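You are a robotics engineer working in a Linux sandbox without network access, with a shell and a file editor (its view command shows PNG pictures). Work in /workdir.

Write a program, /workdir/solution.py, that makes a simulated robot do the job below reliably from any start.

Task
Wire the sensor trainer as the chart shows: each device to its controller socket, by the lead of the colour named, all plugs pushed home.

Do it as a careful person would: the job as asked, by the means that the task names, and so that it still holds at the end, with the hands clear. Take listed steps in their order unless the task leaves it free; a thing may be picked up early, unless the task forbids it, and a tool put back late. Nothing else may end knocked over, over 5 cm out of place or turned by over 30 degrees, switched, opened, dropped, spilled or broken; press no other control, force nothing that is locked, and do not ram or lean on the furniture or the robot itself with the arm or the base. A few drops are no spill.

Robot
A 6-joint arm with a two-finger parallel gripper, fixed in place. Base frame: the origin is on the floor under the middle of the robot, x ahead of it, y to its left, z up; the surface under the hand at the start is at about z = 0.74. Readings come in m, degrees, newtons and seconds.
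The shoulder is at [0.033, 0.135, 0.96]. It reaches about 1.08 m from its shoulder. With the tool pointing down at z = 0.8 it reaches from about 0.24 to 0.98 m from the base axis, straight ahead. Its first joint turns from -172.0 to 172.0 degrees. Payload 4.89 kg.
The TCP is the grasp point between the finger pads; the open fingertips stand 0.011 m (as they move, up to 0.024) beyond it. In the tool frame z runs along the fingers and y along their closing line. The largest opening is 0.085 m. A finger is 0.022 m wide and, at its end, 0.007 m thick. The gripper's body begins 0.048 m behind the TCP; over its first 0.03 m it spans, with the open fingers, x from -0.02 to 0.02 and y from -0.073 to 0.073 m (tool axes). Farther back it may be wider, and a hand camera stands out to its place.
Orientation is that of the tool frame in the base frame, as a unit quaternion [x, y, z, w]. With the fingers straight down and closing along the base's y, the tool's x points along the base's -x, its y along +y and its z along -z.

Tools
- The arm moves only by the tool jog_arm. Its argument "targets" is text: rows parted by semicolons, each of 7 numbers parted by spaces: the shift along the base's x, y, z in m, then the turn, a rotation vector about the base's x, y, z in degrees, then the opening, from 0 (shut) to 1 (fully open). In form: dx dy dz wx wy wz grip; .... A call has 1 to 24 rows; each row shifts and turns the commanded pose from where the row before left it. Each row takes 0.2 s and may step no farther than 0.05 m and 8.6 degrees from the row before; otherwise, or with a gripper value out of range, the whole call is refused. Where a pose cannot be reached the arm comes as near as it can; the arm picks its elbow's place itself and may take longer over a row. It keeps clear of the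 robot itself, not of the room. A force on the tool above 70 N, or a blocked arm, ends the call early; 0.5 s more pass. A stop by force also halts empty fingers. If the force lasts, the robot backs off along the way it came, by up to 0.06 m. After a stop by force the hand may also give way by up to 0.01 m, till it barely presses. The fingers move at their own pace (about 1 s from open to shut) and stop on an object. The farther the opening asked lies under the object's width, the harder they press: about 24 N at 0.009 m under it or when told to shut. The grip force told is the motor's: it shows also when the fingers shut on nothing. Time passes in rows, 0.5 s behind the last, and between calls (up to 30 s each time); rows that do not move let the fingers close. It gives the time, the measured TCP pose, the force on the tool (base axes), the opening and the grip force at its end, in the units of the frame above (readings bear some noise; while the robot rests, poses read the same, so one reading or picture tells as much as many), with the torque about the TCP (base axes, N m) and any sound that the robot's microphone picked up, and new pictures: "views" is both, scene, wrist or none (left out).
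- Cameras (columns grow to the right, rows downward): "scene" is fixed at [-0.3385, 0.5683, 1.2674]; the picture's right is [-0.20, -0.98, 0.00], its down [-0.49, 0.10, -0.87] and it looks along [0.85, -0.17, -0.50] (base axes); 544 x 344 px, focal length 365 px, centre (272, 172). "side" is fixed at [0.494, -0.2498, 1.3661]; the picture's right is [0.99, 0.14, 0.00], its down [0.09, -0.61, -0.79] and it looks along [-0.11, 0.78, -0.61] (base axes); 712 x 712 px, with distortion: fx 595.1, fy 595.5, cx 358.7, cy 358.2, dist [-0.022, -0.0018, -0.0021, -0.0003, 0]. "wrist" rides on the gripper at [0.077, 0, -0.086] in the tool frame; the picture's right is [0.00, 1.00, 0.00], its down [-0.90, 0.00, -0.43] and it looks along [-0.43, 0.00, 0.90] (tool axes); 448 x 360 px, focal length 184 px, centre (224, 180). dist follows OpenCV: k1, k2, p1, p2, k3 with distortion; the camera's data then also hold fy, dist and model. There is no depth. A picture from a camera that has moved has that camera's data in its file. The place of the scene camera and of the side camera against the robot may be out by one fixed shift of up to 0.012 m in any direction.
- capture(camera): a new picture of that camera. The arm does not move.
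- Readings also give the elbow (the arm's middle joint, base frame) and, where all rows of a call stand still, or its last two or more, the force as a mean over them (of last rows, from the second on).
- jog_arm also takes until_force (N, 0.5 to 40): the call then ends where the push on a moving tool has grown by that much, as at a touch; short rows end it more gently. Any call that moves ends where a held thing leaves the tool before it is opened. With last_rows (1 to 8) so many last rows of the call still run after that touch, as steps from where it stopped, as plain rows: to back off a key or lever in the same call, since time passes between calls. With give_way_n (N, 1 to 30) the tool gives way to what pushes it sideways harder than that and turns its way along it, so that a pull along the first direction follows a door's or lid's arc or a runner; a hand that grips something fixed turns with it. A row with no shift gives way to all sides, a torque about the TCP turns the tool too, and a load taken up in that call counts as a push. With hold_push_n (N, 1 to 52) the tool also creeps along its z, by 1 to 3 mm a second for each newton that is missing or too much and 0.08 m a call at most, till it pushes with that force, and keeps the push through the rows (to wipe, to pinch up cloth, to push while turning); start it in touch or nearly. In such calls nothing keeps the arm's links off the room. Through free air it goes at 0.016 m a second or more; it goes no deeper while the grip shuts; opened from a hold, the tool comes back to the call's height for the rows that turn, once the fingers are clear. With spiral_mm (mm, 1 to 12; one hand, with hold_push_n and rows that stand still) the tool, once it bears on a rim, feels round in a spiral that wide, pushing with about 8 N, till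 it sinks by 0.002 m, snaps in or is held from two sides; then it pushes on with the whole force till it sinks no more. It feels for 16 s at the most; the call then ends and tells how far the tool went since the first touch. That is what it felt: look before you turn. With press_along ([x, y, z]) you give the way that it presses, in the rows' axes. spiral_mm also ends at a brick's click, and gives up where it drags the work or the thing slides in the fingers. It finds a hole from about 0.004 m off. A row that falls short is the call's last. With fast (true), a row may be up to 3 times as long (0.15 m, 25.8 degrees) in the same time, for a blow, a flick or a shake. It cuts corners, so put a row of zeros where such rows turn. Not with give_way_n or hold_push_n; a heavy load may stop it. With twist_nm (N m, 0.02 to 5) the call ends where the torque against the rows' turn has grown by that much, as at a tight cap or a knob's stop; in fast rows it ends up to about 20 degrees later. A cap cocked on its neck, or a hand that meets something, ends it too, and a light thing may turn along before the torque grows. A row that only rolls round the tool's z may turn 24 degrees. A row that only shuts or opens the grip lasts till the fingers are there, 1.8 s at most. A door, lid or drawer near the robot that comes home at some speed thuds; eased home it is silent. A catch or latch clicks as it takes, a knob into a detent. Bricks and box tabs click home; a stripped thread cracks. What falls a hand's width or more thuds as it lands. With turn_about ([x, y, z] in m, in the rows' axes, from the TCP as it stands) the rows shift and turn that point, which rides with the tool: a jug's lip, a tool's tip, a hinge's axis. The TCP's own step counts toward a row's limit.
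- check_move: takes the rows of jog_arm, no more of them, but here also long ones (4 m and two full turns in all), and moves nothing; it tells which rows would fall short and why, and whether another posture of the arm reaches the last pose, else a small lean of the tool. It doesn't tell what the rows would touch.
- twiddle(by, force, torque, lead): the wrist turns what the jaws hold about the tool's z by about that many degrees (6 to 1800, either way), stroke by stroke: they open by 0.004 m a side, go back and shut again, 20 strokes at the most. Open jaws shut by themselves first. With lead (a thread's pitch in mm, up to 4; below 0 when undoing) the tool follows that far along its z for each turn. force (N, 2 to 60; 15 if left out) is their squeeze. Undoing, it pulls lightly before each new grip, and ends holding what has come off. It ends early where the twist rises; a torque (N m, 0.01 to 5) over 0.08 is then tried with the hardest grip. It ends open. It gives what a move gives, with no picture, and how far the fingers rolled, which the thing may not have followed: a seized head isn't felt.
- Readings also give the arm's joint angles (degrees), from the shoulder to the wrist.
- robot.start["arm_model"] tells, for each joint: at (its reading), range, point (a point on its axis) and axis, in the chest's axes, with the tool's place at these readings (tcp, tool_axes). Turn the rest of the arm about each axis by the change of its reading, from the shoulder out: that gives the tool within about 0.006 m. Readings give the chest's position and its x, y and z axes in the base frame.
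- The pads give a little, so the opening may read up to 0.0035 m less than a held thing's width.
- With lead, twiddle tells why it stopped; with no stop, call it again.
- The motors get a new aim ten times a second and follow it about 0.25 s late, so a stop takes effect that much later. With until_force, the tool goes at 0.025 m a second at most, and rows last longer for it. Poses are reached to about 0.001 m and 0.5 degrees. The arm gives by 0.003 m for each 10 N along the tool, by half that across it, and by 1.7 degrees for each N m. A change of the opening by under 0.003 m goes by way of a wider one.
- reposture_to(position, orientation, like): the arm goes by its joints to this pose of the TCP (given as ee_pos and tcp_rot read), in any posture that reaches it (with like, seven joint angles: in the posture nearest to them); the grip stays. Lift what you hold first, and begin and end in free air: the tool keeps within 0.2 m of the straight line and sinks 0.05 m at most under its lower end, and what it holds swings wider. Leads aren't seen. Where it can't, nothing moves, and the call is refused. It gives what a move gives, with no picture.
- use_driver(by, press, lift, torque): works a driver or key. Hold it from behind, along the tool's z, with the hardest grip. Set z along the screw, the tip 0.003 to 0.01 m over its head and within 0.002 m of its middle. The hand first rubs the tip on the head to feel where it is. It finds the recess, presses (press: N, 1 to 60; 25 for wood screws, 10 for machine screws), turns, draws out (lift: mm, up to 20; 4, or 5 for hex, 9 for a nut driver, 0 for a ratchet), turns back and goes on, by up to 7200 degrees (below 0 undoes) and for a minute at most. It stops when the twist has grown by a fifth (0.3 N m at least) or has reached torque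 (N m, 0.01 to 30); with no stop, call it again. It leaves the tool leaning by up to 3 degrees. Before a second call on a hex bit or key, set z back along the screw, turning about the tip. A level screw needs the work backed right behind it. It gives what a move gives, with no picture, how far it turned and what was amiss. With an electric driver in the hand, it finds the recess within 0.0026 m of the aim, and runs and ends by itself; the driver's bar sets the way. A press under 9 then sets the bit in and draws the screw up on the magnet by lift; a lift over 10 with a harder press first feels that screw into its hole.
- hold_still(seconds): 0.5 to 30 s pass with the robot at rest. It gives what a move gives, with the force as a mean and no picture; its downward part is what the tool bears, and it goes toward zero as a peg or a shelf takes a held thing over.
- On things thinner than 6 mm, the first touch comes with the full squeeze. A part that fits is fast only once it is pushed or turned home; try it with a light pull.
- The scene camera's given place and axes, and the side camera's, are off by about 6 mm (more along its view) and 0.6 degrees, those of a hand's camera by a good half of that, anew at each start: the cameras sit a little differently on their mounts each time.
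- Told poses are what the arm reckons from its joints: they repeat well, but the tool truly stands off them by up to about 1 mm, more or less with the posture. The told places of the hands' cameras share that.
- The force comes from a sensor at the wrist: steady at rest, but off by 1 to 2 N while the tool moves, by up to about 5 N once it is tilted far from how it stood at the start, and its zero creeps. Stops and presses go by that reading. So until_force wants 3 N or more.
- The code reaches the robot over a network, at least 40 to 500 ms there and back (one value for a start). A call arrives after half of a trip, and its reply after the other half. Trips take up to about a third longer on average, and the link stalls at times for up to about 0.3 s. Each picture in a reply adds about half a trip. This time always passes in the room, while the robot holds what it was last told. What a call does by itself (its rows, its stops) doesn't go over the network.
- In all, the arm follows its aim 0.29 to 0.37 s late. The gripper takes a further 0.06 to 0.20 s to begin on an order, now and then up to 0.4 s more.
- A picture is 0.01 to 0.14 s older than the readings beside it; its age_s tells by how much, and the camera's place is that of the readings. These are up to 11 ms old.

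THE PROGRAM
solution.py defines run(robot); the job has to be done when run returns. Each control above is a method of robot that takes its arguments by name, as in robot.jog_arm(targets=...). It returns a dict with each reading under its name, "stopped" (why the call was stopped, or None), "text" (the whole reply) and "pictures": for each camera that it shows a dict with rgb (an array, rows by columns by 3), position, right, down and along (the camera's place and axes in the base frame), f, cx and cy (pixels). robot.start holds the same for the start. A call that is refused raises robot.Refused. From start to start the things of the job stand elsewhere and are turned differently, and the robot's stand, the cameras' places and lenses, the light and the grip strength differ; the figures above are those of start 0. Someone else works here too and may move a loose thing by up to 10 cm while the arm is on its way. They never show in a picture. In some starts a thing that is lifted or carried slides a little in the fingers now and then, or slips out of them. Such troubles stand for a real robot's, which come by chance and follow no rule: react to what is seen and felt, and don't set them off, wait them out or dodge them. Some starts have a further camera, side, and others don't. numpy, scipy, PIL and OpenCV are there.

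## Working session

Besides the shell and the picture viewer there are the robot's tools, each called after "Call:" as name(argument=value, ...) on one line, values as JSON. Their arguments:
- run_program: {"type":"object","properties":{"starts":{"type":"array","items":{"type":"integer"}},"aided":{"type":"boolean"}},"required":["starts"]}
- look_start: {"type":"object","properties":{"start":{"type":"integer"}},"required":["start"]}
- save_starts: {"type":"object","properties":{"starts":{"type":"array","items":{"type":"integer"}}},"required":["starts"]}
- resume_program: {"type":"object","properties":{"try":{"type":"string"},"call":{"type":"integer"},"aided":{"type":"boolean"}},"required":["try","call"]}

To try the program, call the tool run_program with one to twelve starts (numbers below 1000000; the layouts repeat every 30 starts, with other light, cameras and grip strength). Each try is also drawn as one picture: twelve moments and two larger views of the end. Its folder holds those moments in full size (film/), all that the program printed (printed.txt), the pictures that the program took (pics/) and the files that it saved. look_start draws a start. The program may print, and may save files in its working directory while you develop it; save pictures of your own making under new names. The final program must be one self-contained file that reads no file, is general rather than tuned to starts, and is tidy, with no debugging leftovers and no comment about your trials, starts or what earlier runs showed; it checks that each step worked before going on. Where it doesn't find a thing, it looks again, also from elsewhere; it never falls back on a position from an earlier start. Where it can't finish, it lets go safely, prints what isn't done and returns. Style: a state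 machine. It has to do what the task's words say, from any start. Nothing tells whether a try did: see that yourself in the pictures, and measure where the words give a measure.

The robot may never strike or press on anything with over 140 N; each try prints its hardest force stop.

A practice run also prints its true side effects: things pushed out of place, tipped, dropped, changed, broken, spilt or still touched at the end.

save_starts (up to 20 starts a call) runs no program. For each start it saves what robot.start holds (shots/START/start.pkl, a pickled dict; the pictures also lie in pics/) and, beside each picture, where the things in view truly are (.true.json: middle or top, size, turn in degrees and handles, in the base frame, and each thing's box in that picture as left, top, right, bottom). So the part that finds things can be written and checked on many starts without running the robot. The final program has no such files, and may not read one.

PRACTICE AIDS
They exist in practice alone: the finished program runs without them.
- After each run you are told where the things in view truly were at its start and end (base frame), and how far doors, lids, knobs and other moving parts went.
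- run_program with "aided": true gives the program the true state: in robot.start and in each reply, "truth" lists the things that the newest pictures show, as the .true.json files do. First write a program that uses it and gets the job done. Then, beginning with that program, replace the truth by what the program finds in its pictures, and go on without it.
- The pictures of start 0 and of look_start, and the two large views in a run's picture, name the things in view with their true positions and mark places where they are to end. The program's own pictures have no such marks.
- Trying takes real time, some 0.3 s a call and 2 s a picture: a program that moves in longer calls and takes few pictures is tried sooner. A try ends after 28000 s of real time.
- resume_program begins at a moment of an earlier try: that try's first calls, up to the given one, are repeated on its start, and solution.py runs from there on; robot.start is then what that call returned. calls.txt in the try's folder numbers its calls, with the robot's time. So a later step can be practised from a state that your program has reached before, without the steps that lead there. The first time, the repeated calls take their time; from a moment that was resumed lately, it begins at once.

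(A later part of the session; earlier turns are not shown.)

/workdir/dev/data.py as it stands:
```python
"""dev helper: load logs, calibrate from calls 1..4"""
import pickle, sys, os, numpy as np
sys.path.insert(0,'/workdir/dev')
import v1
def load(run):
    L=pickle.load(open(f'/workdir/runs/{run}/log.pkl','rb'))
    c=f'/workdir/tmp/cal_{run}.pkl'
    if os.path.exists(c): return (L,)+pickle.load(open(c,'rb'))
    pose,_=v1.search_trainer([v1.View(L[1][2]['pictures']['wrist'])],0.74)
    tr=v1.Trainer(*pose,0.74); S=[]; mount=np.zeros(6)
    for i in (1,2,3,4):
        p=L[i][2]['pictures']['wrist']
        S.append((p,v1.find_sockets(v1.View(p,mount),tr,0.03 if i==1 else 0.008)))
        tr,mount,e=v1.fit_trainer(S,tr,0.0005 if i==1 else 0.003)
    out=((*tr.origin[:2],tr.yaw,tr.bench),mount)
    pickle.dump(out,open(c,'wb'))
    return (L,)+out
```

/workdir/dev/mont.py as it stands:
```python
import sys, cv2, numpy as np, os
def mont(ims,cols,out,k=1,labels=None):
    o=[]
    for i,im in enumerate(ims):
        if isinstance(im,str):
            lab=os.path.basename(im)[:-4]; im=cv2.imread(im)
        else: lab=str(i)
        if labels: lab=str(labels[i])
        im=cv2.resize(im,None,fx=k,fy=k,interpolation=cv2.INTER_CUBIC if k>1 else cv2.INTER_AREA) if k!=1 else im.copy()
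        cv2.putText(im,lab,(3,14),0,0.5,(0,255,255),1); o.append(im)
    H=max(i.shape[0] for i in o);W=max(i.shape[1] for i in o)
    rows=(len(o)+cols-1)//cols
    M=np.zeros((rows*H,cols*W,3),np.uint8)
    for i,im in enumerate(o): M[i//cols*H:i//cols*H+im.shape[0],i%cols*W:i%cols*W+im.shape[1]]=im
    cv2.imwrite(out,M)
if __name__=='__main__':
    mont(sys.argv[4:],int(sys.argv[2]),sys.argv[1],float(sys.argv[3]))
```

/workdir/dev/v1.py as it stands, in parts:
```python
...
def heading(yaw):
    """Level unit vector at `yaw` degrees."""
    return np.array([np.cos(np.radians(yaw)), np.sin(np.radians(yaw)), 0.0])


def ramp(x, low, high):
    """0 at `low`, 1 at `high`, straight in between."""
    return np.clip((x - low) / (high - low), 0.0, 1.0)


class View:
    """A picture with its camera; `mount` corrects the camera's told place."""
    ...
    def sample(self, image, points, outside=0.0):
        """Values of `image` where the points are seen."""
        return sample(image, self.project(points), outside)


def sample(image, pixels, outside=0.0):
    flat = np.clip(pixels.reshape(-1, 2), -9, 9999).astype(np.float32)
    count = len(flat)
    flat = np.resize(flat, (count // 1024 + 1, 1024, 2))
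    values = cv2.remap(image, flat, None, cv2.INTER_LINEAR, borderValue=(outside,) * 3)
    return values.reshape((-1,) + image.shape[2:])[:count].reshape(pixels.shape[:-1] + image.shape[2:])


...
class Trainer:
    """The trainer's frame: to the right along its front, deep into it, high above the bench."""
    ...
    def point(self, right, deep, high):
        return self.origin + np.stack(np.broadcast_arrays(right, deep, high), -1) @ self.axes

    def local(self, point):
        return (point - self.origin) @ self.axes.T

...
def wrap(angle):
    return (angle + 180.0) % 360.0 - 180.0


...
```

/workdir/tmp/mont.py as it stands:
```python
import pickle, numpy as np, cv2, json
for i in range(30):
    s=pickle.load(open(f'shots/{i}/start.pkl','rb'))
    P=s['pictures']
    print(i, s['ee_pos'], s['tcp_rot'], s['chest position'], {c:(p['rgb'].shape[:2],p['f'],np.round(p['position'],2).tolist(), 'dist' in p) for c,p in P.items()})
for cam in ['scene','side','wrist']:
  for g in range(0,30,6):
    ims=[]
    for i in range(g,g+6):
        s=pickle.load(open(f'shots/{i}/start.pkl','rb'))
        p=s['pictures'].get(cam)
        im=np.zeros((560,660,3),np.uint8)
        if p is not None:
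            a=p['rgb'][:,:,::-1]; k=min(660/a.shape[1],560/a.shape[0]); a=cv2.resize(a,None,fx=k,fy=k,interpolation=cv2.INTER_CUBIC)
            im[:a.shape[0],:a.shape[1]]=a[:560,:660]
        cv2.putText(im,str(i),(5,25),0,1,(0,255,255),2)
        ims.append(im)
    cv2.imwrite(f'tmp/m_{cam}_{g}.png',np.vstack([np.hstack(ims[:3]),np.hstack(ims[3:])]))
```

```bash
cd /workdir; cat > dev/p1.py <<'E'


HUES = {"yellow": 52.0, "green": 132.0, "blue": 224.0, "red": 2.0}
COLOURS = (*HUES, "white")
PLUG_RADIUS = 0.0075
PLUG_HALF_LENGTH = 0.015


class Plug:
    def __init__(self, colour, place, yaw, score):
        self.colour, self.place, self.yaw, self.score = colour, place, yaw, score


def lead_maps(view, trainer):
    """For each lead colour, and for "dark", how much each pixel looks like it (0 to 1)."""
    spots = trainer.point(np.linspace(-0.4, 0.3, 70)[:, None], np.linspace(-0.28, -0.02, 26), 0.0)
    seen = view.sample(view.rgb, spots).reshape(-1, 3)
    seen = seen[seen.min(1) > 70]
    rgb = (view.rgb / np.median(seen if len(seen) > 20 else view.rgb.reshape(-1, 3), axis=0)).astype(np.float32)
    hue, saturation, value = np.moveaxis(cv2.cvtColor(rgb, cv2.COLOR_RGB2HSV), -1, 0)
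    chroma = saturation * value
    maps = {colour: ramp(chroma, 0.08, 0.42) * ramp(np.abs(wrap(hue - own)), 24, 14) * ramp(saturation, 0.1, 0.25)
            for colour, own in HUES.items()}
    around = cv2.medianBlur(np.clip(rgb.min(2) * 128, 0, 255).astype(np.uint8), 51) / 128
    maps["white"] = (ramp(rgb.min(2) / np.maximum(around, 0.7), 1.05, 1.2) * ramp(saturation, 0.2, 0.12))
    maps["dark"] = ramp(value / np.maximum(around, 0.7), 0.75, 0.35)
    return {name: image.astype(np.float32) for name, image in maps.items()}


def plug_scores(view, maps, colour, places, yaws):
    """How well level plugs at these poses match the picture: barrel outline, and boot behind it."""
    turn = np.radians(yaws)
    axis = np.stack([np.cos(turn), np.sin(turn), 0 * turn], -1)
    sight = places - view.position
    sight /= np.linalg.norm(sight, axis=-1, keepdims=True)
    across = np.cross(axis, sight)
    spread = np.linalg.norm(across, axis=-1, keepdims=True)
    across /= spread
    along = np.cross(sight, across)
    half = PLUG_HALF_LENGTH * spread + 0.7 * PLUG_RADIUS * np.sqrt(np.maximum(1 - spread ** 2, 0))

    def mean(image, pattern):
        points = (places[:, None] + pattern[:, :1] * (along * half)[:, None]
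                  + pattern[:, 1:] * across[:, None] * PLUG_RADIUS)
        return view.sample(image, points).mean(1)

    inside = np.array([(a, b) for a in (-0.8, -0.55, -0.2, 0.2, 0.55, 0.8) for b in (-0.7, 0.7)]
                      + [(a, 0) for a in (-0.3, 0.3, 0.85)])
    outside = np.array([(a, b) for a in (-0.75, -0.4, 0, 0.4, 0.75) for b in (-1.3, 1.3)]
                       + [(a, b) for a in (-1.15, 1.15) for b in (-0.65, 0.65)] + [(1.2, 0)])
    tail = lambda image, lengths: view.sample(image, places[:, None] - lengths[:, None] * axis[:, None]).mean(1)
    barrel = mean(maps[colour], inside) - mean(maps[colour], outside)
    return (0.65 * barrel + 0.25 * tail(maps["dark"], np.array([0.019, 0.021, 0.023]))
            + 0.1 * tail(maps[colour], np.array([0.029, 0.033, 0.037])))


def find_plugs(view, maps, trainer, colour, places):
    """Plugs of this colour that lie on the bench, looked for on a grid of places."""
    filled = cv2.blur(view.sample(maps[colour], places), (5, 5))
    plugs = []
    steps = np.stack(np.meshgrid(*[np.arange(-2, 3)] * 3), -1).reshape(-1, 3)
    for _ in range(6):
        cell = np.unravel_index(np.argmax(filled), filled.shape)
        if filled[cell] < 0.5:
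            break
        poses = np.array([(*places[cell][:2] + shift * heading(yaw)[:2], yaw)
                          for yaw in range(0, 360, 12) for shift in np.arange(-0.012, 0.013, 0.003)])
        for size in (0.002, 0.001, 0.0005, 0.0):
            centres = np.column_stack([poses[:, :2], np.full(len(poses), places[cell][2])])
            scores = plug_scores(view, maps, colour, centres, poses[:, 2])
            best = np.argmax(scores)
            plug = Plug(colour, centres[best], wrap(poses[best, 2]), scores[best])
            poses = poses[best] + steps * [size, size, size * 3000]
        for centre in (plug.place, places[cell]):
            filled[np.linalg.norm(places - centre, axis=-1) < 0.013] = 0
        if all(np.linalg.norm(plug.place - other.place) > 0.012 for other in plugs):
            plugs.append(plug)
    return plugs
E
cat > tmp/t1.py <<'E'
import sys,time; sys.path.insert(0,'dev')
from data import *
exec(open('dev/v1.py').read()+open('dev/p1.py').read())
res=[];fp=[];miss=[]
for run in sorted(os.listdir('runs')):
    if run[:3] not in('007','006','008'): continue
    L,p,mount=load(run); tr=Trainer(*p)
    for i,(n,k,r) in enumerate(L):
        if i<5 or 'wrist' not in r.get('pictures',{}) or r['width']<0.02: continue
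        v=View(r['pictures']['wrist'],mount)
        if v.axes[2,2]>-0.7: continue
        hover=r['ee_pos'][2]<0.88
        t=time.time(); maps=lead_maps(v,tr)
        c=tr.local(v.position)
        g=tr.point(c[0]+np.arange(-0.2,0.2,0.002),np.arange(-0.31,-0.006,0.002)[:,None],PLUG_RADIUS)
        for col in COLOURS:
            T=[x for x in r['truth'] if x['name']==col+' plug' and x['centre'][2]<0.76]
            P=find_plugs(v,maps,tr,col,g); used=set()
            for pl in P:
                d=[np.linalg.norm(pl.place[:2]-x['centre'][:2]) for x in T]
                if d and min(d)<0.008:
                    x=T[int(np.argmin(d))]; used.add(int(np.argmin(d)))
                    e=(pl.place-x['centre']); y=x['yaw']+90
                    near=np.linalg.norm((pl.place-r['ee_pos'])[:2])<0.025
                    res.append((run,i,col,hover,near,pl.score,e@heading(y)*1e3,e@heading(y+90)*1e3,wrap(pl.yaw-y)))
                else: fp.append((round(float(pl.score),2),run,i,col,np.round(tr.local(pl.place),3).tolist(),round(min(d+[9]),3)))
            for j,x in enumerate(T):
                l=tr.local(np.array(x['centre']))
                if j not in used and abs(l[0]-c[0])<0.18 and not hover: miss.append((run,i,col,np.round(l,3).tolist()))
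print('time',time.time()-t)
for col in COLOURS:
  for name,sel in (('survey',lambda x:not x[3]),('hover',lambda x:x[3] and x[4])):
    a=np.array([x[5:] for x in res if x[2]==col and sel(x)])
    w=wrap(2*a[:,3])/2
    print(col,name,len(a),'score',np.percentile(a[:,0],[0,5,50]).round(2),'ax',a[:,1].mean().round(1),a[:,1].std().round(1),'lat',a[:,2].std().round(1),np.abs(a[:,2]).max().round(1),'yaw',w.std().round(1),np.abs(w).max().round(1),'flip',(np.abs(a[:,3])>90).sum())
print(sorted(fp)[::-1][:15]); print(len(miss),miss[:40])
print([(x[0],x[1],x[2],round(float(x[5]),2)) for x in res if not x[3] and x[5]<0.5][:50])
E
python3 tmp/t1.py
```

```text
time 0.2607738971710205
yellow survey 107 score [0.47 0.7  0.9 ] ax 1.1 1.7 lat 1.2 3.6 yaw 13.5 78.5 flip 27
yellow hover 8 score [0.84 0.84 0.95] ax 1.4 1.0 lat 0.8 1.2 yaw 1.8 3.5 flip 0
green survey 66 score [0.48 0.64 0.93] ax 0.5 1.2 lat 1.2 4.6 yaw 4.2 16.5 flip 8
green hover 8 score [0.61 0.67 0.96] ax 1.0 1.8 lat 0.8 1.8 yaw 1.0 2.5 flip 0
blue survey 121 score [0.45 0.72 0.94] ax 0.9 1.1 lat 1.0 4.6 yaw 3.9 28.0 flip 9
blue hover 20 score [0.56 0.8  0.97] ax 1.8 0.9 lat 1.0 2.5 yaw 1.9 5.0 flip 1
red survey 105 score [0.27 0.54 0.9 ] ax 1.5 1.2 lat 1.0 2.7 yaw 3.9 25.5 flip 9
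red hover 6 score [0.75 0.75 0.79] ax 2.6 1.7 lat 0.7 1.1 yaw 2.5 4.0 flip 0
white survey 116 score [0.65 0.92 0.97] ax 1.0 1.2 lat 1.1 3.5 yaw 2.0 7.0 flip 0
white hover 23 score [0.65 0.89 0.98] ax 2.5 1.4 lat 1.5 3.1 yaw 1.2 5.0 flip 0
[(0.92, '006_start25', 127, 'white', [0.148, 0.003, 0.007], 9), (0.92, '006_start20', 126, 'white', [0.148, 0.006, 0.007], 9), (0.87, '006_start25', 78, 'green', [-0.259, 0.005, 0.007], 9), (0.87, '006_start25', 53, 'green', [-0.259, 0.005, 0.007], 9), (0.86, '006_start0', 114, 'green', [-0.257, 0.001, 0.007], 9), (0.85, '006_start25', 90, 'green', [-0.259, 0.005, 0.007], 9), (0.85, '006_start0', 102, 'green', [-0.257, 0.001, 0.007], 9), (0.84, '006_start25', 65, 'green', [-0.258, 0.005, 0.007], 9), (0.84, '006_start25', 41, 'green', [-0.259, 0.006, 0.007], np.float64(0.076)), (0.84, '006_start0', 89, 'green', [-0.258, 0.004, 0.007], 9), (0.83, '006_start25', 91, 'red', [0.029, 0.005, 0.007], np.float64(0.177)), (0.82, '006_start0', 102, 'red', [-0.145, -0.092, 0.007], 9), (0.82, '006_start0', 65, 'green', [-0.259, 0.006, 0.007], 9), (0.82, '006_start0', 41, 'green', [-0.259, 0.006, 0.007], np.float64(0.211)), (0.81, '006_start3', 102, 'red', [0.028, 0.005, 0.007], 9)]
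4 [('006_start3', 126, 'green', [0.094, -0.017, 0.014]), ('007_start22', 7, 'blue', [0.064, -0.026, 0.007]), ('007_start24', 5, 'red', [-0.154, -0.025, 0.007]), ('007_start24', 6, 'red', [-0.154, -0.025, 0.007])]
[('006_start20', 77, 'red', 0.45), ('006_start20', 126, 'yellow', 0.47), ('006_start25', 53, 'red', 0.48), ('006_start25', 90, 'red', 0.27), ('006_start3', 77, 'green', 0.48), ('007_start14', 6, 'blue', 0.45), ('007_start5', 7, 'blue', 0.45)]
```

```bash
cd /workdir; cat >> tmp/t1.py <<'E'
print('bad yaw',[(x[0],x[1],x[2],round(float(x[5]),2),round(float(x[8]))) for x in res if (not x[3] or x[4]) and (abs(wrap(2*x[8])/2)>12 or (x[0][:3]=='007' and abs(x[8])>90))])
print([x for x in sorted(fp)[::-1] if x[4][1]<-0.008][:25])
E
python3 tmp/t1.py | tail -2; cat > tmp/t2.py <<'E'
import sys,time; sys.path.insert(0,'dev')
from data import *
from mont import mont
exec(open('dev/v1.py').read()+open('dev/p1.py').read())
PAL=np.array([(0,220,255),(0,200,0),(255,80,0),(0,0,255),(255,255,255)])
ims=[];labs=[]
for s in sys.argv[1:]:
    L,p,mount=load('007_start'+s); tr=Trainer(*p)
    S=np.arange(-0.5,0.42,0.0015); D=np.arange(0,-0.33,-0.0015)
    g=tr.point(S,D[:,None],0.003)
    V=[View(L[i][2]['pictures']['wrist'],mount) for i in (5,6,7)]
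    own=np.argmin([np.abs(S-tr.local(v.position)[0]) for v in V],0)
    M=np.zeros(g.shape[:2]+(5,)); I=np.zeros(g.shape[:2]+(3,))
    for j,v in enumerate(V):
        m=lead_maps(v,tr)
        for c,col in enumerate(COLOURS): M[:,own==j,c]=v.sample(m[col],g[:,own==j])
        I[:,own==j]=v.sample(v.rgb,g[:,own==j])[...,::-1]
    ims+=[I.astype(np.uint8),np.clip(M@PAL,0,255).astype(np.uint8)]; labs+=[s,s]
mont(ims,2,'tmp/a.png',1,labs)
E
python3 tmp/t2.py 5 6 9 14 22 28
```

```text
bad yaw [('006_start20', 65, 'red', 0.62, 162), ('006_start20', 126, 'yellow', 0.47, -12), ('006_start25', 90, 'red', 0.27, -26), ('006_start25', 103, 'green', 0.89, 166), ('006_start25', 115, 'green', 0.89, 166), ('006_start25', 127, 'green', 0.85, 164), ('006_start3', 41, 'yellow', 0.73, -78), ('006_start3', 53, 'yellow', 0.75, -47), ('006_start3', 65, 'yellow', 0.78, -46), ('006_start3', 77, 'yellow', 0.75, -49), ('006_start3', 77, 'green', 0.48, 16), ('006_start3', 89, 'yellow', 0.67, -71), ('006_start3', 101, 'yellow', 0.69, 162), ('006_start3', 101, 'blue', 0.85, 156), ('006_start3', 102, 'yellow', 0.91, 166), ('006_start3', 102, 'yellow', 0.52, -166), ('006_start3', 113, 'yellow', 0.67, 164), ('006_start3', 113, 'blue', 0.83, 152), ('006_start3', 114, 'yellow', 0.92, 165), ('007_start14', 6, 'blue', 0.45, 169), ('007_start2', 5, 'red', 0.74, -177), ('007_start28', 10, 'blue', 0.82, 178), ('007_start5', 6, 'red', 0.59, 172)]
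[(0.82, '006_start0', 102, 'red', [-0.145, -0.092, 0.007], 9), (0.81, '006_start0', 114, 'red', [-0.146, -0.093, 0.007], 9), (0.76, '006_start0', 127, 'red', [-0.155, -0.093, 0.007], 9), (0.7, '008_start0', 6, 'white', [0.012, -0.129, 0.007], np.float64(0.168)), (0.7, '006_start25', 116, 'blue', [0.101, -0.024, 0.007], np.float64(0.017)), (0.69, '006_start25', 116, 'white', [0.024, -0.104, 0.007], np.float64(0.114)), (0.68, '006_start25', 116, 'blue', [0.116, -0.017, 0.007], np.float64(0.01)), (0.68, '006_start25', 104, 'white', [0.152, -0.124, 0.007], np.float64(0.082)), (0.68, '006_start25', 80, 'yellow', [-0.069, -0.016, 0.007], np.float64(0.016)), (0.67, '006_start25', 19, 'white', [0.025, -0.051, 0.007], np.float64(0.174)), (0.67, '006_start20', 103, 'white', [0.211, -0.037, 0.007], np.float64(0.044)), (0.66, '007_start2', 10, 'white', [0.082, -0.043, 0.007], np.float64(0.164)), (0.66, '006_start3', 79, 'white', [-0.2, -0.033, 0.007], np.float64(0.308)), (0.65, '008_start13', 6, 'white', [0.194, -0.041, 0.007], np.float64(0.101)), (0.65, '006_start25', 17, 'yellow', [-0.073, -0.009, 0.007], np.float64(0.085)), (0.65, '006_start0', 31, 'yellow', [-0.211, -0.036, 0.007], 9), (0.65, '006_start0', 31, 'white', [-0.175, -0.097, 0.007], np.float64(0.356)), (0.65, '006_start0', 17, 'yellow', [-0.068, -0.038, 0.007], np.float64(0.057)), (0.64, '006_start3', 17, 'yellow', [-0.065, -0.036, 0.007], np.float64(0.088)), (0.64, '006_start25', 104, 'white', [0.063, -0.094, 0.007], np.float64(0.12)), (0.64, '006_start25', 92, 'white', [-0.127, -0.055, 0.007], np.float64(0.273)), (0.64, '006_start20', 29, 'yellow', [-0.314, -0.02, 0.007], np.float64(0.038)), (0.63, '006_start20', 41, 'yellow', [-0.312, -0.019, 0.007], np.float64(0.04)), (0.63, '006_start0', 114, 'yellow', [-0.076, -0.038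, 0.007], 9), (0.63, '006_start0', 104, 'white', [0.19, -0.056, 0.007], np.float64(0.108))]
```

View /workdir/tmp/a.png

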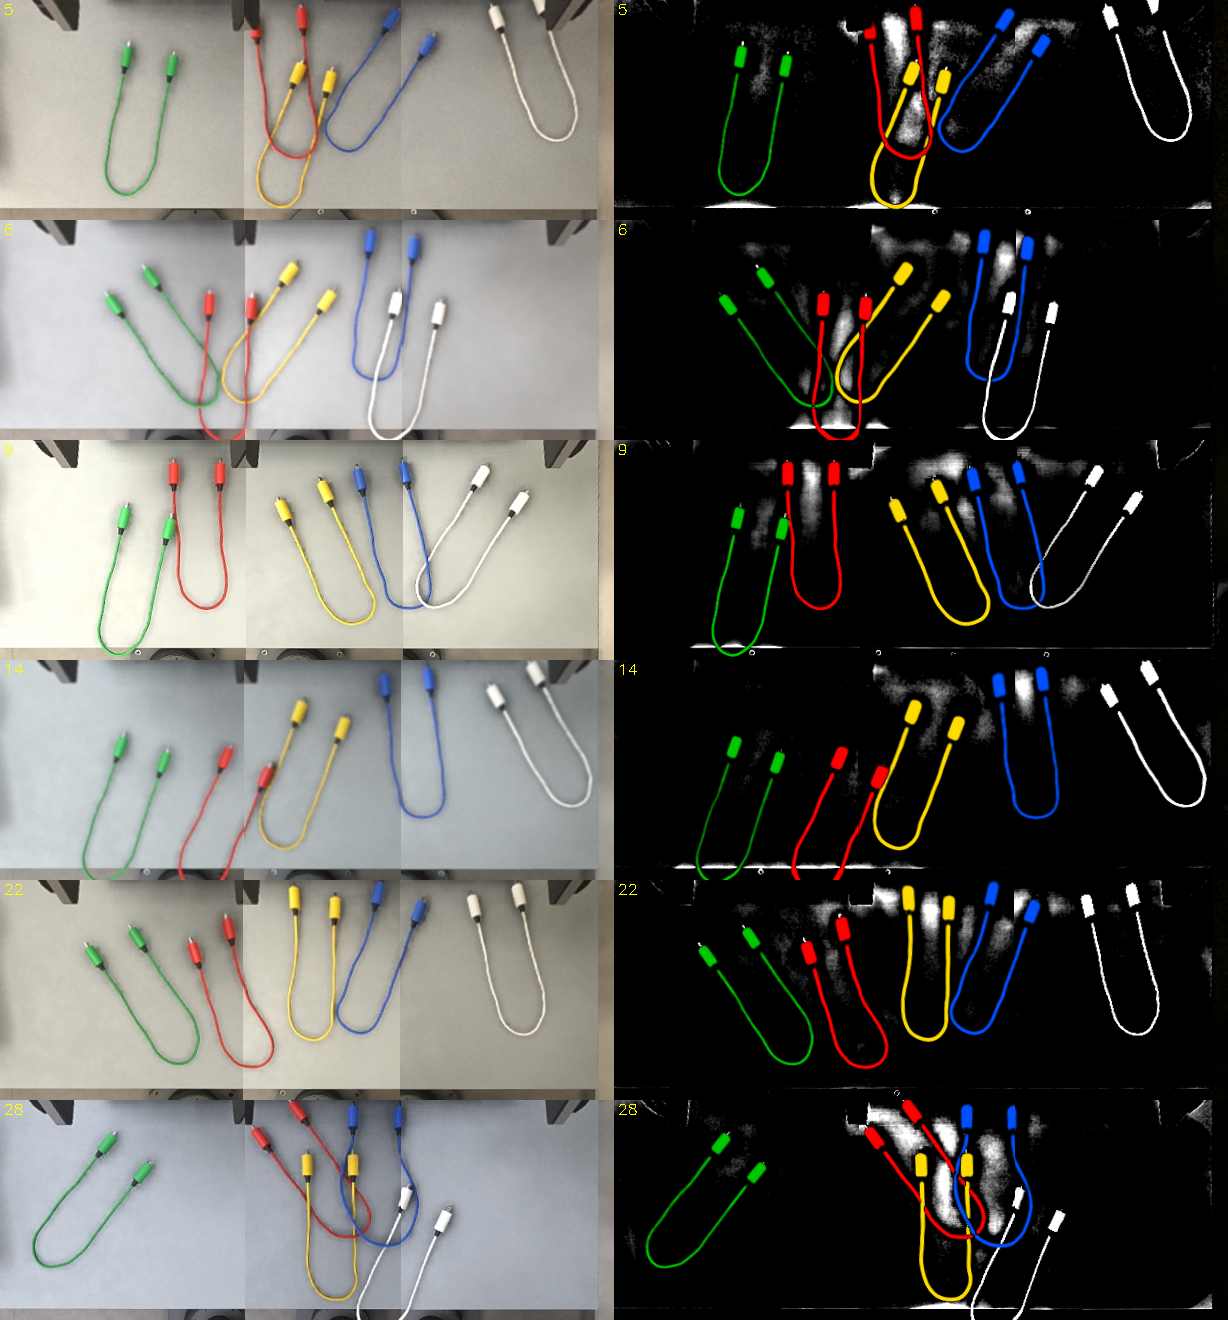

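```bash
cd /workdir; python3 - <<'E'
s=open('dev/p1.py').read()
a=s.index('    maps = {colour: ramp(chroma'); b=s.index('    return {name: image.astype')
s=s[:a]+'''    maps = {colour: (ramp(chroma / full, 0.15, 0.65) * ramp(np.abs(wrap(hue - own)), 24, 14)
                     * ramp(saturation, 0.1, 0.25)) for colour, (own, full) in HUES.items()}
    around = cv2.medianBlur(np.clip(rgb.min(2) * 128, 0, 255).astype(np.uint8), 51) / 128
    maps["white"] = ramp(rgb.min(2) / np.maximum(around, 0.98), 1.06, 1.2) * ramp(saturation, 0.2, 0.12)
    maps["dark"] = ramp(value / np.maximum(around, 0.7), 0.75, 0.35)
    smooth = cv2.blur(rgb, (3, 3))
    maps["foreign"] = np.maximum(ramp(np.ptp(smooth, axis=2) / (smooth.max(2) + 0.01), 0.05, 0.11),
                                 ramp(smooth.max(2), 0.65, 0.5))
'''+s[b:]
s=s.replace('''{"yellow": 52.0, "green": 132.0, "blue": 224.0, "red": 2.0}''','''{"yellow": (52.0, 1.0), "green": (132.0, 0.45), "blue": (224.0, 0.7), "red": (2.0, 0.85)}''')
s+='''

def bridged(cover, cell):
    """The map of a cable with the short straight gaps filled that other things hide."""
    def line(length, angle):
        half = int(length / cell / 2)
        kernel = np.zeros((2 * half + 1, 2 * half + 1), np.uint8)
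        end = np.round(half * heading(angle)[:2]).astype(int)
        return cv2.line(kernel, tuple(half - end), tuple(half + end), 1)

    return np.max([cv2.morphologyEx(cv2.morphologyEx(cover, cv2.MORPH_OPEN, line(0.010, angle)),
                                    cv2.MORPH_CLOSE, line(0.032, angle)) for angle in range(0, 180, 10)], 0)
'''
open('dev/p1.py','w').write(s)
s=open('tmp/t2.py').read()
s=s.replace("M=np.zeros(g.shape[:2]+(5,));","F=np.zeros(g.shape[:2]); M=np.zeros(g.shape[:2]+(5,),np.float32);").replace("        I[:,own","        F[:,own==j]=v.sample(m['foreign'],g[:,own==j])\n        I[:,own")
s=s.replace("    ims+=[I.astype(np.uint8),np.clip(M@PAL,0,255).astype(np.uint8)]","""    O=np.clip(M@PAL+F[...,None]*(1-M.max(2))[...,None]*70,0,255).astype(np.uint8)
    for a in range(5):
        B=np.clip(bridged(M[...,a].copy(),0.0015)-M[...,a],0,1)
        for b in range(5):
            if a==b: continue
            U=ramp(B*M[...,b],0.15,0.5)
            n,lab,st,cen=cv2.connectedComponentsWithStats((U>0).astype(np.uint8))
            for j in range(1,n):
                w=U[lab==j].sum()
                if w>0.7:
                    c=tuple(int(x) for x in cen[j]); cv2.circle(O,c,8,[int(x) for x in PAL[a]],1); print(s,COLOURS[a],'under',COLOURS[b],c,round(float(w),1))
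    ims+=[I.astype(np.uint8),O]""")
open('tmp/t2.py','w').write(s)
E
python3 tmp/t2.py 5 6 9 14 13 28; python3 tmp/t1.py | cut -c1-1200
```

```text
5 yellow under red (307, 73) 14.0
5 yellow under red (315, 129) 19.3
5 yellow under red (270, 139) 10.1
5 yellow under red (310, 151) 13.8
5 red under yellow (271, 136) 0.8
5 red under yellow (312, 141) 10.5
5 white under yellow (268, 201) 10.9
5 white under yellow (293, 201) 2.7
6 yellow under red (248, 109) 9.7
6 yellow under red (245, 179) 5.5
6 green under red (205, 132) 6.1
6 green under red (198, 182) 1.2
6 blue under white (375, 157) 5.0
6 red under yellow (252, 104) 1.5
6 red under green (201, 185) 3.7
6 white under yellow (227, 138) 1.2
6 white under yellow (228, 173) 7.7
6 white under red (201, 202) 20.9
6 white under red (244, 203) 6.7
9 blue under white (425, 123) 1.3
9 blue under white (422, 162) 2.8
9 white under green (102, 205) 13.1
9 white under green (134, 206) 12.1
9 white under blue (426, 122) 5.1
14 white under green (83, 205) 9.9
14 white under green (126, 205) 9.1
14 white under red (179, 205) 7.9
14 white under red (228, 205) 6.1
13 green under red (161, 163) 9.2
13 white under green (199, 206) 10.7
13 white under green (151, 207) 7.7
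28 yellow under blue (353, 121) 10.4
28 yellow under red (349, 82) 4.2
28 yellow under red (353, 136) 5.2
28 blue under yellow (347, 57) 2.2
28 blue under red (362, 132) 3.3
28 blue under white (387, 142) 2.6
28 red under yellow (352, 87) 12.8
28 red under yellow (308, 103) 16.8
28 red under blue (341, 72) 5.6
28 red under blue (358, 131) 3.1
28 red under white (288, 0) 1.3
28 white under blue (384, 145) 6.7
time 0.1955113410949707
yellow survey 104 score [0.44 0.69 0.92] ax 1.1 1.7 lat 1.1 3.0 yaw 13.3 78.5 flip 29
yellow hover 8 score [0.85 0.86 0.96] ax 1.6 1.0 lat 0.9 1.6 yaw 1.1 3.0 flip 0
green survey 66 score [0.39 0.7  0.98] ax 0.5 1.1 lat 1.1 3.6 yaw 4.8 25.5 flip 9
green hover 8 score [0.73 0.78 0.98] ax 0.9 1.5 lat 1.0 2.1 yaw 0.9 2.5 flip 0
blue survey 121 score [0.43 0.69 0.93] ax 0.9 1.0 lat 1.0 5.3 yaw 4.0 28.0 flip 10
blue hover 20 score [0.55 0.8  0.97] ax 1.9 0.9 lat 1.0 2.5 yaw 1.6 5.0 flip 1
red survey 105 score [0.25 0.52 0.89] ax 1.5 1.1 lat 1.1 4.2 yaw 5.1 33.0 flip 6
red hover 7 score [0.58 0.6  0.72] ax 2.7 2.3 lat 0.9 1.4 yaw 1.3 3.5 flip 1
white survey 116 score [0.53 0.85 0.96] ax 0.9 1.2 lat 1.1 4.6 yaw 1.9 9.0 flip 0
white hover 22 score [0.74 0.77 0.96] ax 2.0 1.4 lat 1.4 3.3 yaw 1.2 3.5 flip 0
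[(0.86, '006_start0', 114, 'green', [-0.257, 0.001, 0.007], 9), (0.86, '006_start0', 102, 'red', [-0.145, -0.093, 0.007], 9), (0.84, '006_start25', 53, 'green', [-0.259, 0.005, 0.007], 9), (0.84, '006_start0', 114, 'red', [-0.145, -0.093, 0.007], 9), (0.83, '006_start25', 90, 'green', [-0.259, 0.005, 0.007], 9), (0.83, '006_start25', 78, 'green', [-0.259, 0.005, 0.007], 9), (0.83, '006_start25', 65, 'green', [-0.258, 0.005, 0.007], 9), (0.83, '006_start25', 41, 'green', [-0.259, 0.006, 0.007], np.float64(0.077)), (0.83, '006_start20', 66, 'green', [-0.023, 0.006, 0.007], 9), (0.83, '006_start0', 102, 'green', [-0.257, 0.001, 0.007], 9), (0.82, '006_start20', 89, 'green', [-0.257, 0.007, 0.007], 9), (0.82, '006_start0', 127, 'green', [0.004, 0.005, 0.007], 9), (0.82, '006_start0', 127, 'blue', [-0.207, 0.002, 0.007], 9), (0.82, '006_start0', 89, 'green', [-0.259, 0.004, 0.007], 9), (0.82, '006_start0', 77, 'green', [-0.259, 0.006, 0.007], 9)]
5 [('006_start3', 114, 'yellow', [0.223, -0.027, 0.013]), ('006_start3', 126, 'green', [0.094, -0.017, 0.014]), ('007_start22', 7, 'blue', [0.064, -0.026, 0.007]), ('007_start24', 5, 'red', [-0.154, -0.025, 0.007]), ('007_start24', 6, 'red', [-0.154, -0.025, 0.007])]
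[('006_start20', 77, 'red', 0.49), ('006_start20', 126, 'yellow', 0.44), ('006_start25', 53, 'red', 0.46), ('006_start25', 90, 'red', 0.25), ('006_start3', 77, 'green', 0.39), ('006_start3', 89, 'red', 0.49), ('007_start14', 6, 'blue', 0.43), ('007_start5', 7, 'blue', 0.43)]
bad yaw [('006_start20', 77, 'red', 0.51, 147), ('006_start25', 90, 'red', 0.25, -27), ('006_start25', 103, 'green', 0.93, 166), ('006_start25', 127, 'green', 0.93, 164), ('006_start3', 41, 'yellow', 0.77, -78), ('006_start3', 53, 'yellow', 0.82, -46), ('006_start3', 65, 'yellow', 0.84, -45), ('006_start3', 77, 'yellow', 0.81, -49), ('006_start3', 77, 'green', 0.39, -154), ('006_start3', 89, 'yellow', 0.67, -68), ('006_start3', 89, 'red', 0.49, 159), ('006_start3', 101, 'yellow', 0.71, 164), ('006_start3', 101, 'blue', 0.85, 156), ('006_start3', 102, 'yellow', 0.94, 165), ('006_start3', 102, 'yellow', 0.51, -164), ('006_start3', 113, 'yellow', 0.69, 162), ('006_start3', 113, 'blue', 0.83, 152), ('006_start3', 114, 'yellow', 0.93, 164), ('007_start14', 6, 'blue', 0.43, 168), ('007_start28', 7, 'yellow', 0.74, 173), ('007_start28', 7, 'blue', 0.81, -179), ('007_start28', 10, 'blue', 0.81, 178)]
[(0.86, '006_start0', 102, 'red', [-0.145, -0.093, 0.007], 9), (0.84, '006_start0', 114, 'red', [-0.145, -0.093, 0.007], 9), (0.76, '006_start0', 127, 'red', [-0.156, -0.092, 0.007], 9), (0.73, '006_start25', 17, 'yellow', [-0.07, -0.01, 0.007], np.float64(0.085)), (0.69, '006_start25', 116, 'blue', [0.101, -0.024, 0.007], np.float64(0.017)), (0.68, '006_start25', 116, 'blue', [0.116, -0.017, 0.007], np.float64(0.01)), (0.68, '006_start25', 80, 'yellow', [-0.069, -0.016, 0.007], np.float64(0.016)), (0.66, '006_start25', 67, 'green', [-0.061, -0.055, 0.007], 9), (0.64, '006_start3', 114, 'yellow', [0.226, -0.018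, 0.007], np.float64(0.01)), (0.63, '006_start20', 77, 'green', [-0.252, -0.035, 0.007], 9), (0.62, '006_start20', 67, 'green', [-0.011, -0.024, 0.007], 9), (0.62, '006_start20', 65, 'green', [-0.251, -0.035, 0.007], 9), (0.62, '006_start20', 53, 'green', [-0.251, -0.036, 0.007], 9), (0.61, '007_start24', 10, 'yellow', [0.008, -0.156, 0.007], np.float64(0.04)), (0.61, '006_start25', 116, 'green', [0.152, -0.022, 0.007], np.float64(0.038)), (0.61, '006_start25', 78, 'green', [0.021, -0.038, 0.007], 9), (0.61, '006_start20', 67, 'white', [0.206, -0.119, 0.007], np.float64(0.041
```

View /workdir/tmp/a.png

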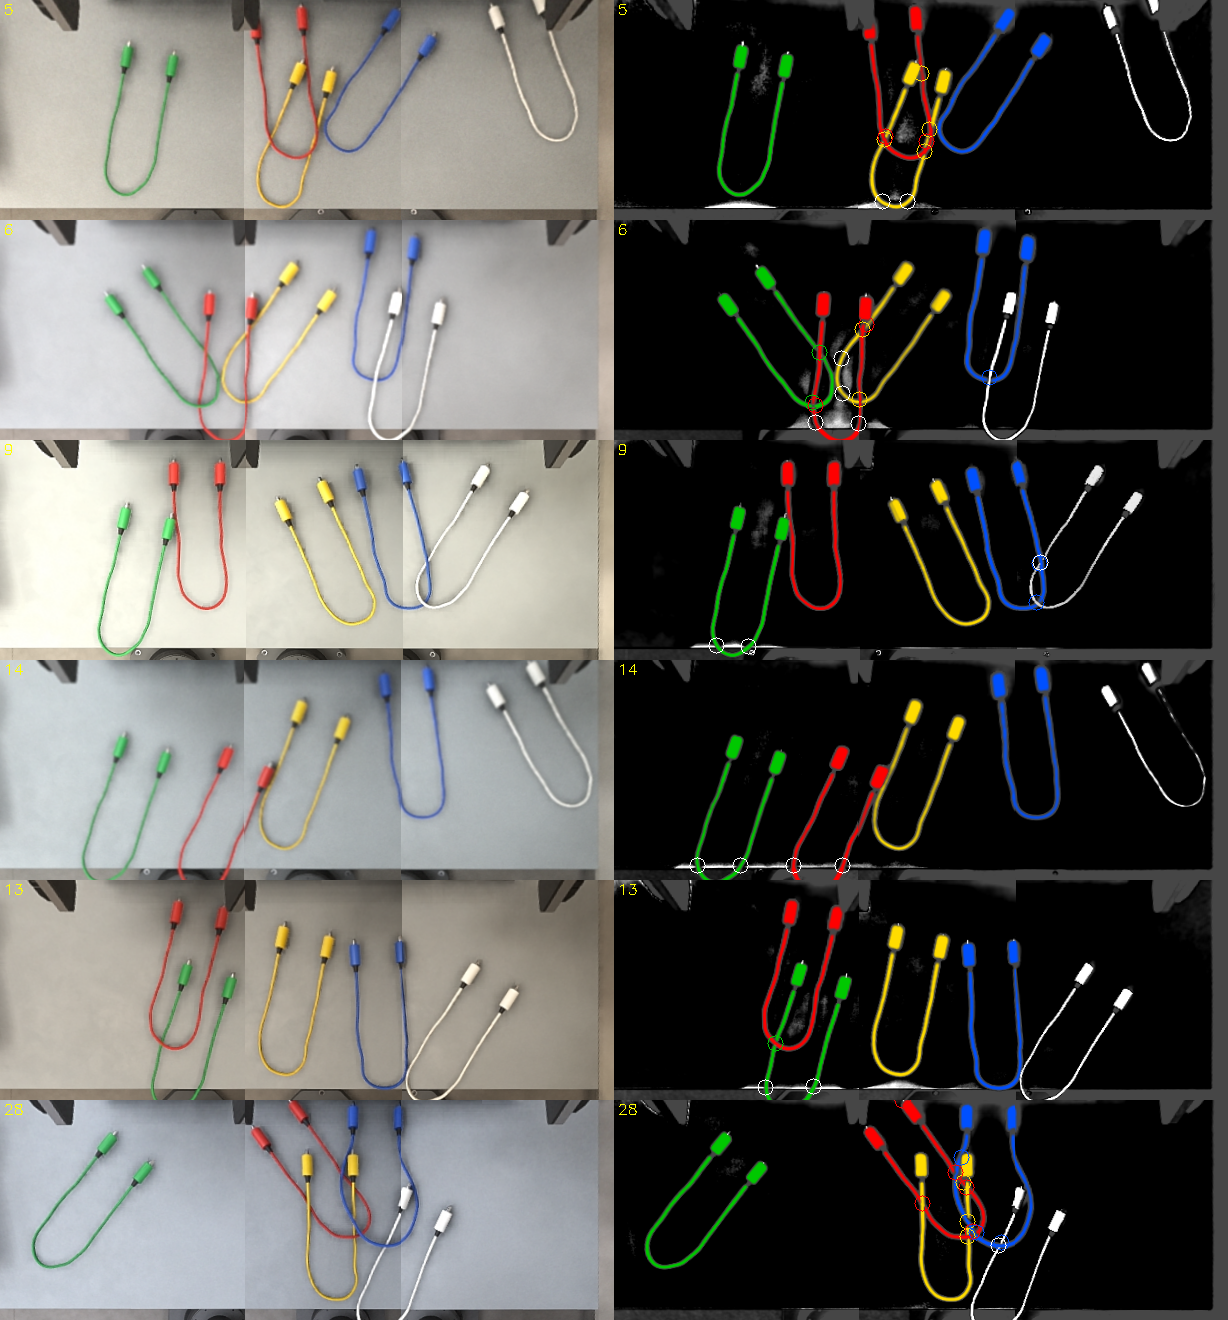

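```bash
cd /workdir; python3 - <<'E'
s=open('dev/p1.py').read()
a=s.index('    around = cv2.medianBlur'); b=s.index('    smooth = cv2.blur')
s=s[:a]+'''    around = cv2.GaussianBlur(rgb.min(2), (0, 0), 1.5)
    for operation, size in ((cv2.MORPH_CLOSE, 21), (cv2.MORPH_OPEN, 35)):
        around = cv2.morphologyEx(around, operation, cv2.getStructuringElement(cv2.MORPH_ELLIPSE, (size, size)))
    around = np.maximum(around, 0.85)
    maps["white"] = ramp(cv2.GaussianBlur(rgb.min(2), (0, 0), 0.6) / around, 1.04, 1.15) * ramp(saturation, 0.2, 0.12)
    maps["dark"] = ramp(value / around, 0.75, 0.35)
'''+s[b:]
open('dev/p1.py','w').write(s)
E
python3 tmp/t2.py 5 6 9 14 22 28 >/dev/null; python3 tmp/t1.py | grep "^white\|^time"
```

```text
time 0.24381351470947266
white survey 116 score [0.6  0.94 0.97] ax 0.9 1.2 lat 1.1 4.0 yaw 1.8 7.0 flip 0
white hover 23 score [0.59 0.86 0.98] ax 2.4 1.2 lat 1.4 3.1 yaw 1.0 2.5 flip 0
```

View /workdir/tmp/a.png

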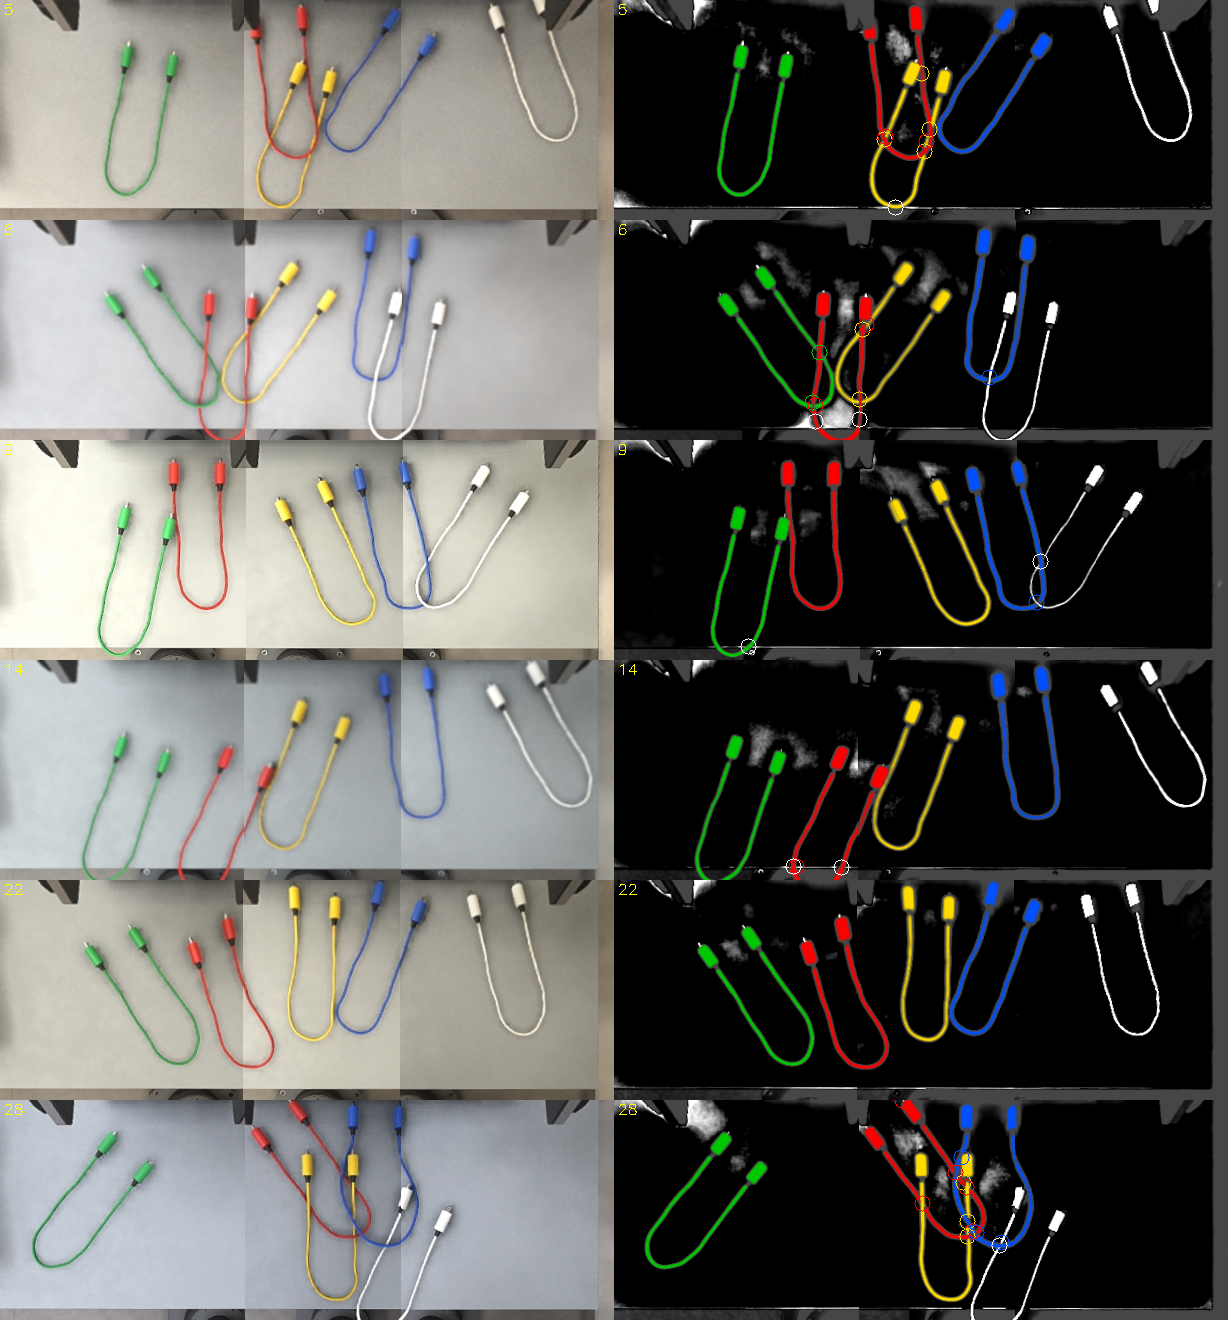

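```bash
cd /workdir; grep "^   #" runs/008_start0/trace.txt | awk '{print $1,$2,$NF}' | tr '\n' ';'; python3 -c "
import pickle
s=pickle.load(open('shots/0/start.pkl','rb'))
print([ (j['at'],j['range']) for j in s['arm_model']['joints']] if isinstance(s['arm_model'],dict) and 'joints' in s['arm_model'] else s['arm_model']); print(list(s))"
```

```text
#1 t=2.9 3.0;#2 t=5.4 2.5;#3 t=8.3 2.9;#4 t=10.8 2.3;#5 t=13.2 2.2;#6 t=15.7 2.4;#7 t=17.0 1.0;#8 t=18.6 2.4;#9 t=19.6 1.9;#10 t=21.3 3.9;#11 t=26.4 11.8;#12 t=31.7 12.8;#13 t=32.8 3.5;#14 t=34.0 3.2;#15 t=35.0 3.0;#16 t=36.2 3.3;#17 t=37.3 2.5;#18 t=39.3 3.7;#19 t=40.3 2.1;#20 t=42.2 3.8;#21 t=43.2 2.1;#22 t=45.5 4.6;#23 t=46.6 2.4;#24 t=49.3 5.5;#25 t=50.4 2.1;#26 t=53.7 7.2;#27 t=54.7 2.1;#28 t=56.6 4.9;#29 t=59.1 5.1;#30 t=63.4 10.3;#31 t=65.1 2.8;#32 t=66.7 2.0;#33 t=68.3 2.0;#34 t=69.9 2.4;#35 t=71.6 3.4;#36 t=73.2 2.4;#37 t=74.8 2.9;#38 t=76.7 4.0;#39 t=77.9 3.1;#40 t=80.2 4.2;#41 t=86.8 15.0;#42 t=88.3 1.9;#43 t=89.8 1.3;#44 t=91.4 1.7;{'at': [11.11, -14.44, 0.0, 109.74, 95.38, 90.02, 11.09], 'range': [[-170.0, 170.0], [-95.0, 112.0], [0.0, 0.0], [2.0, 164.0], [-66.0, 273.0], [-170.0, 170.0], [-175.0, 175.0]], 'point': [[0.06, 0.0, 0.0], [0.0334, 0.1354, 0.0], [0.0334, 0.1354, 0.0], [-0.0453, -0.0135, 0.4116], [0.3377, 0.0617, 0.3754], [0.3132, 0.1863, 0.3754], [0.4115, 0.2055, 0.2755]], 'axis': [[0.0, 0.0, 1.0], [-0.1927, 0.9813, 0.0], [0.0, 0.0, 0.0], [-0.1927, 0.9813, 0.0], [0.1927, -0.9813, 0.0], [-0.9813, -0.1927, -0.0014], [0.0014, 0.0, -1.0]], 'slides': [False, False, False, False, False, False, False], 'tcp': [0.4117, 0.2055, 0.1335], 'tool_axes': [[-1.0, -0.0004, -0.0014], [-0.0004, 1.0, 0.0], [0.0014, 0.0, -1.0]]}
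['stopped', 'text', 't', 'ee_pos', 'tcp_rot', 'ft_force', 'torque', 'width', 'grasp_force', 'joint angles', 'elbow', 'chest position', 'chest axes', 'pictures', 'arm_model']
```

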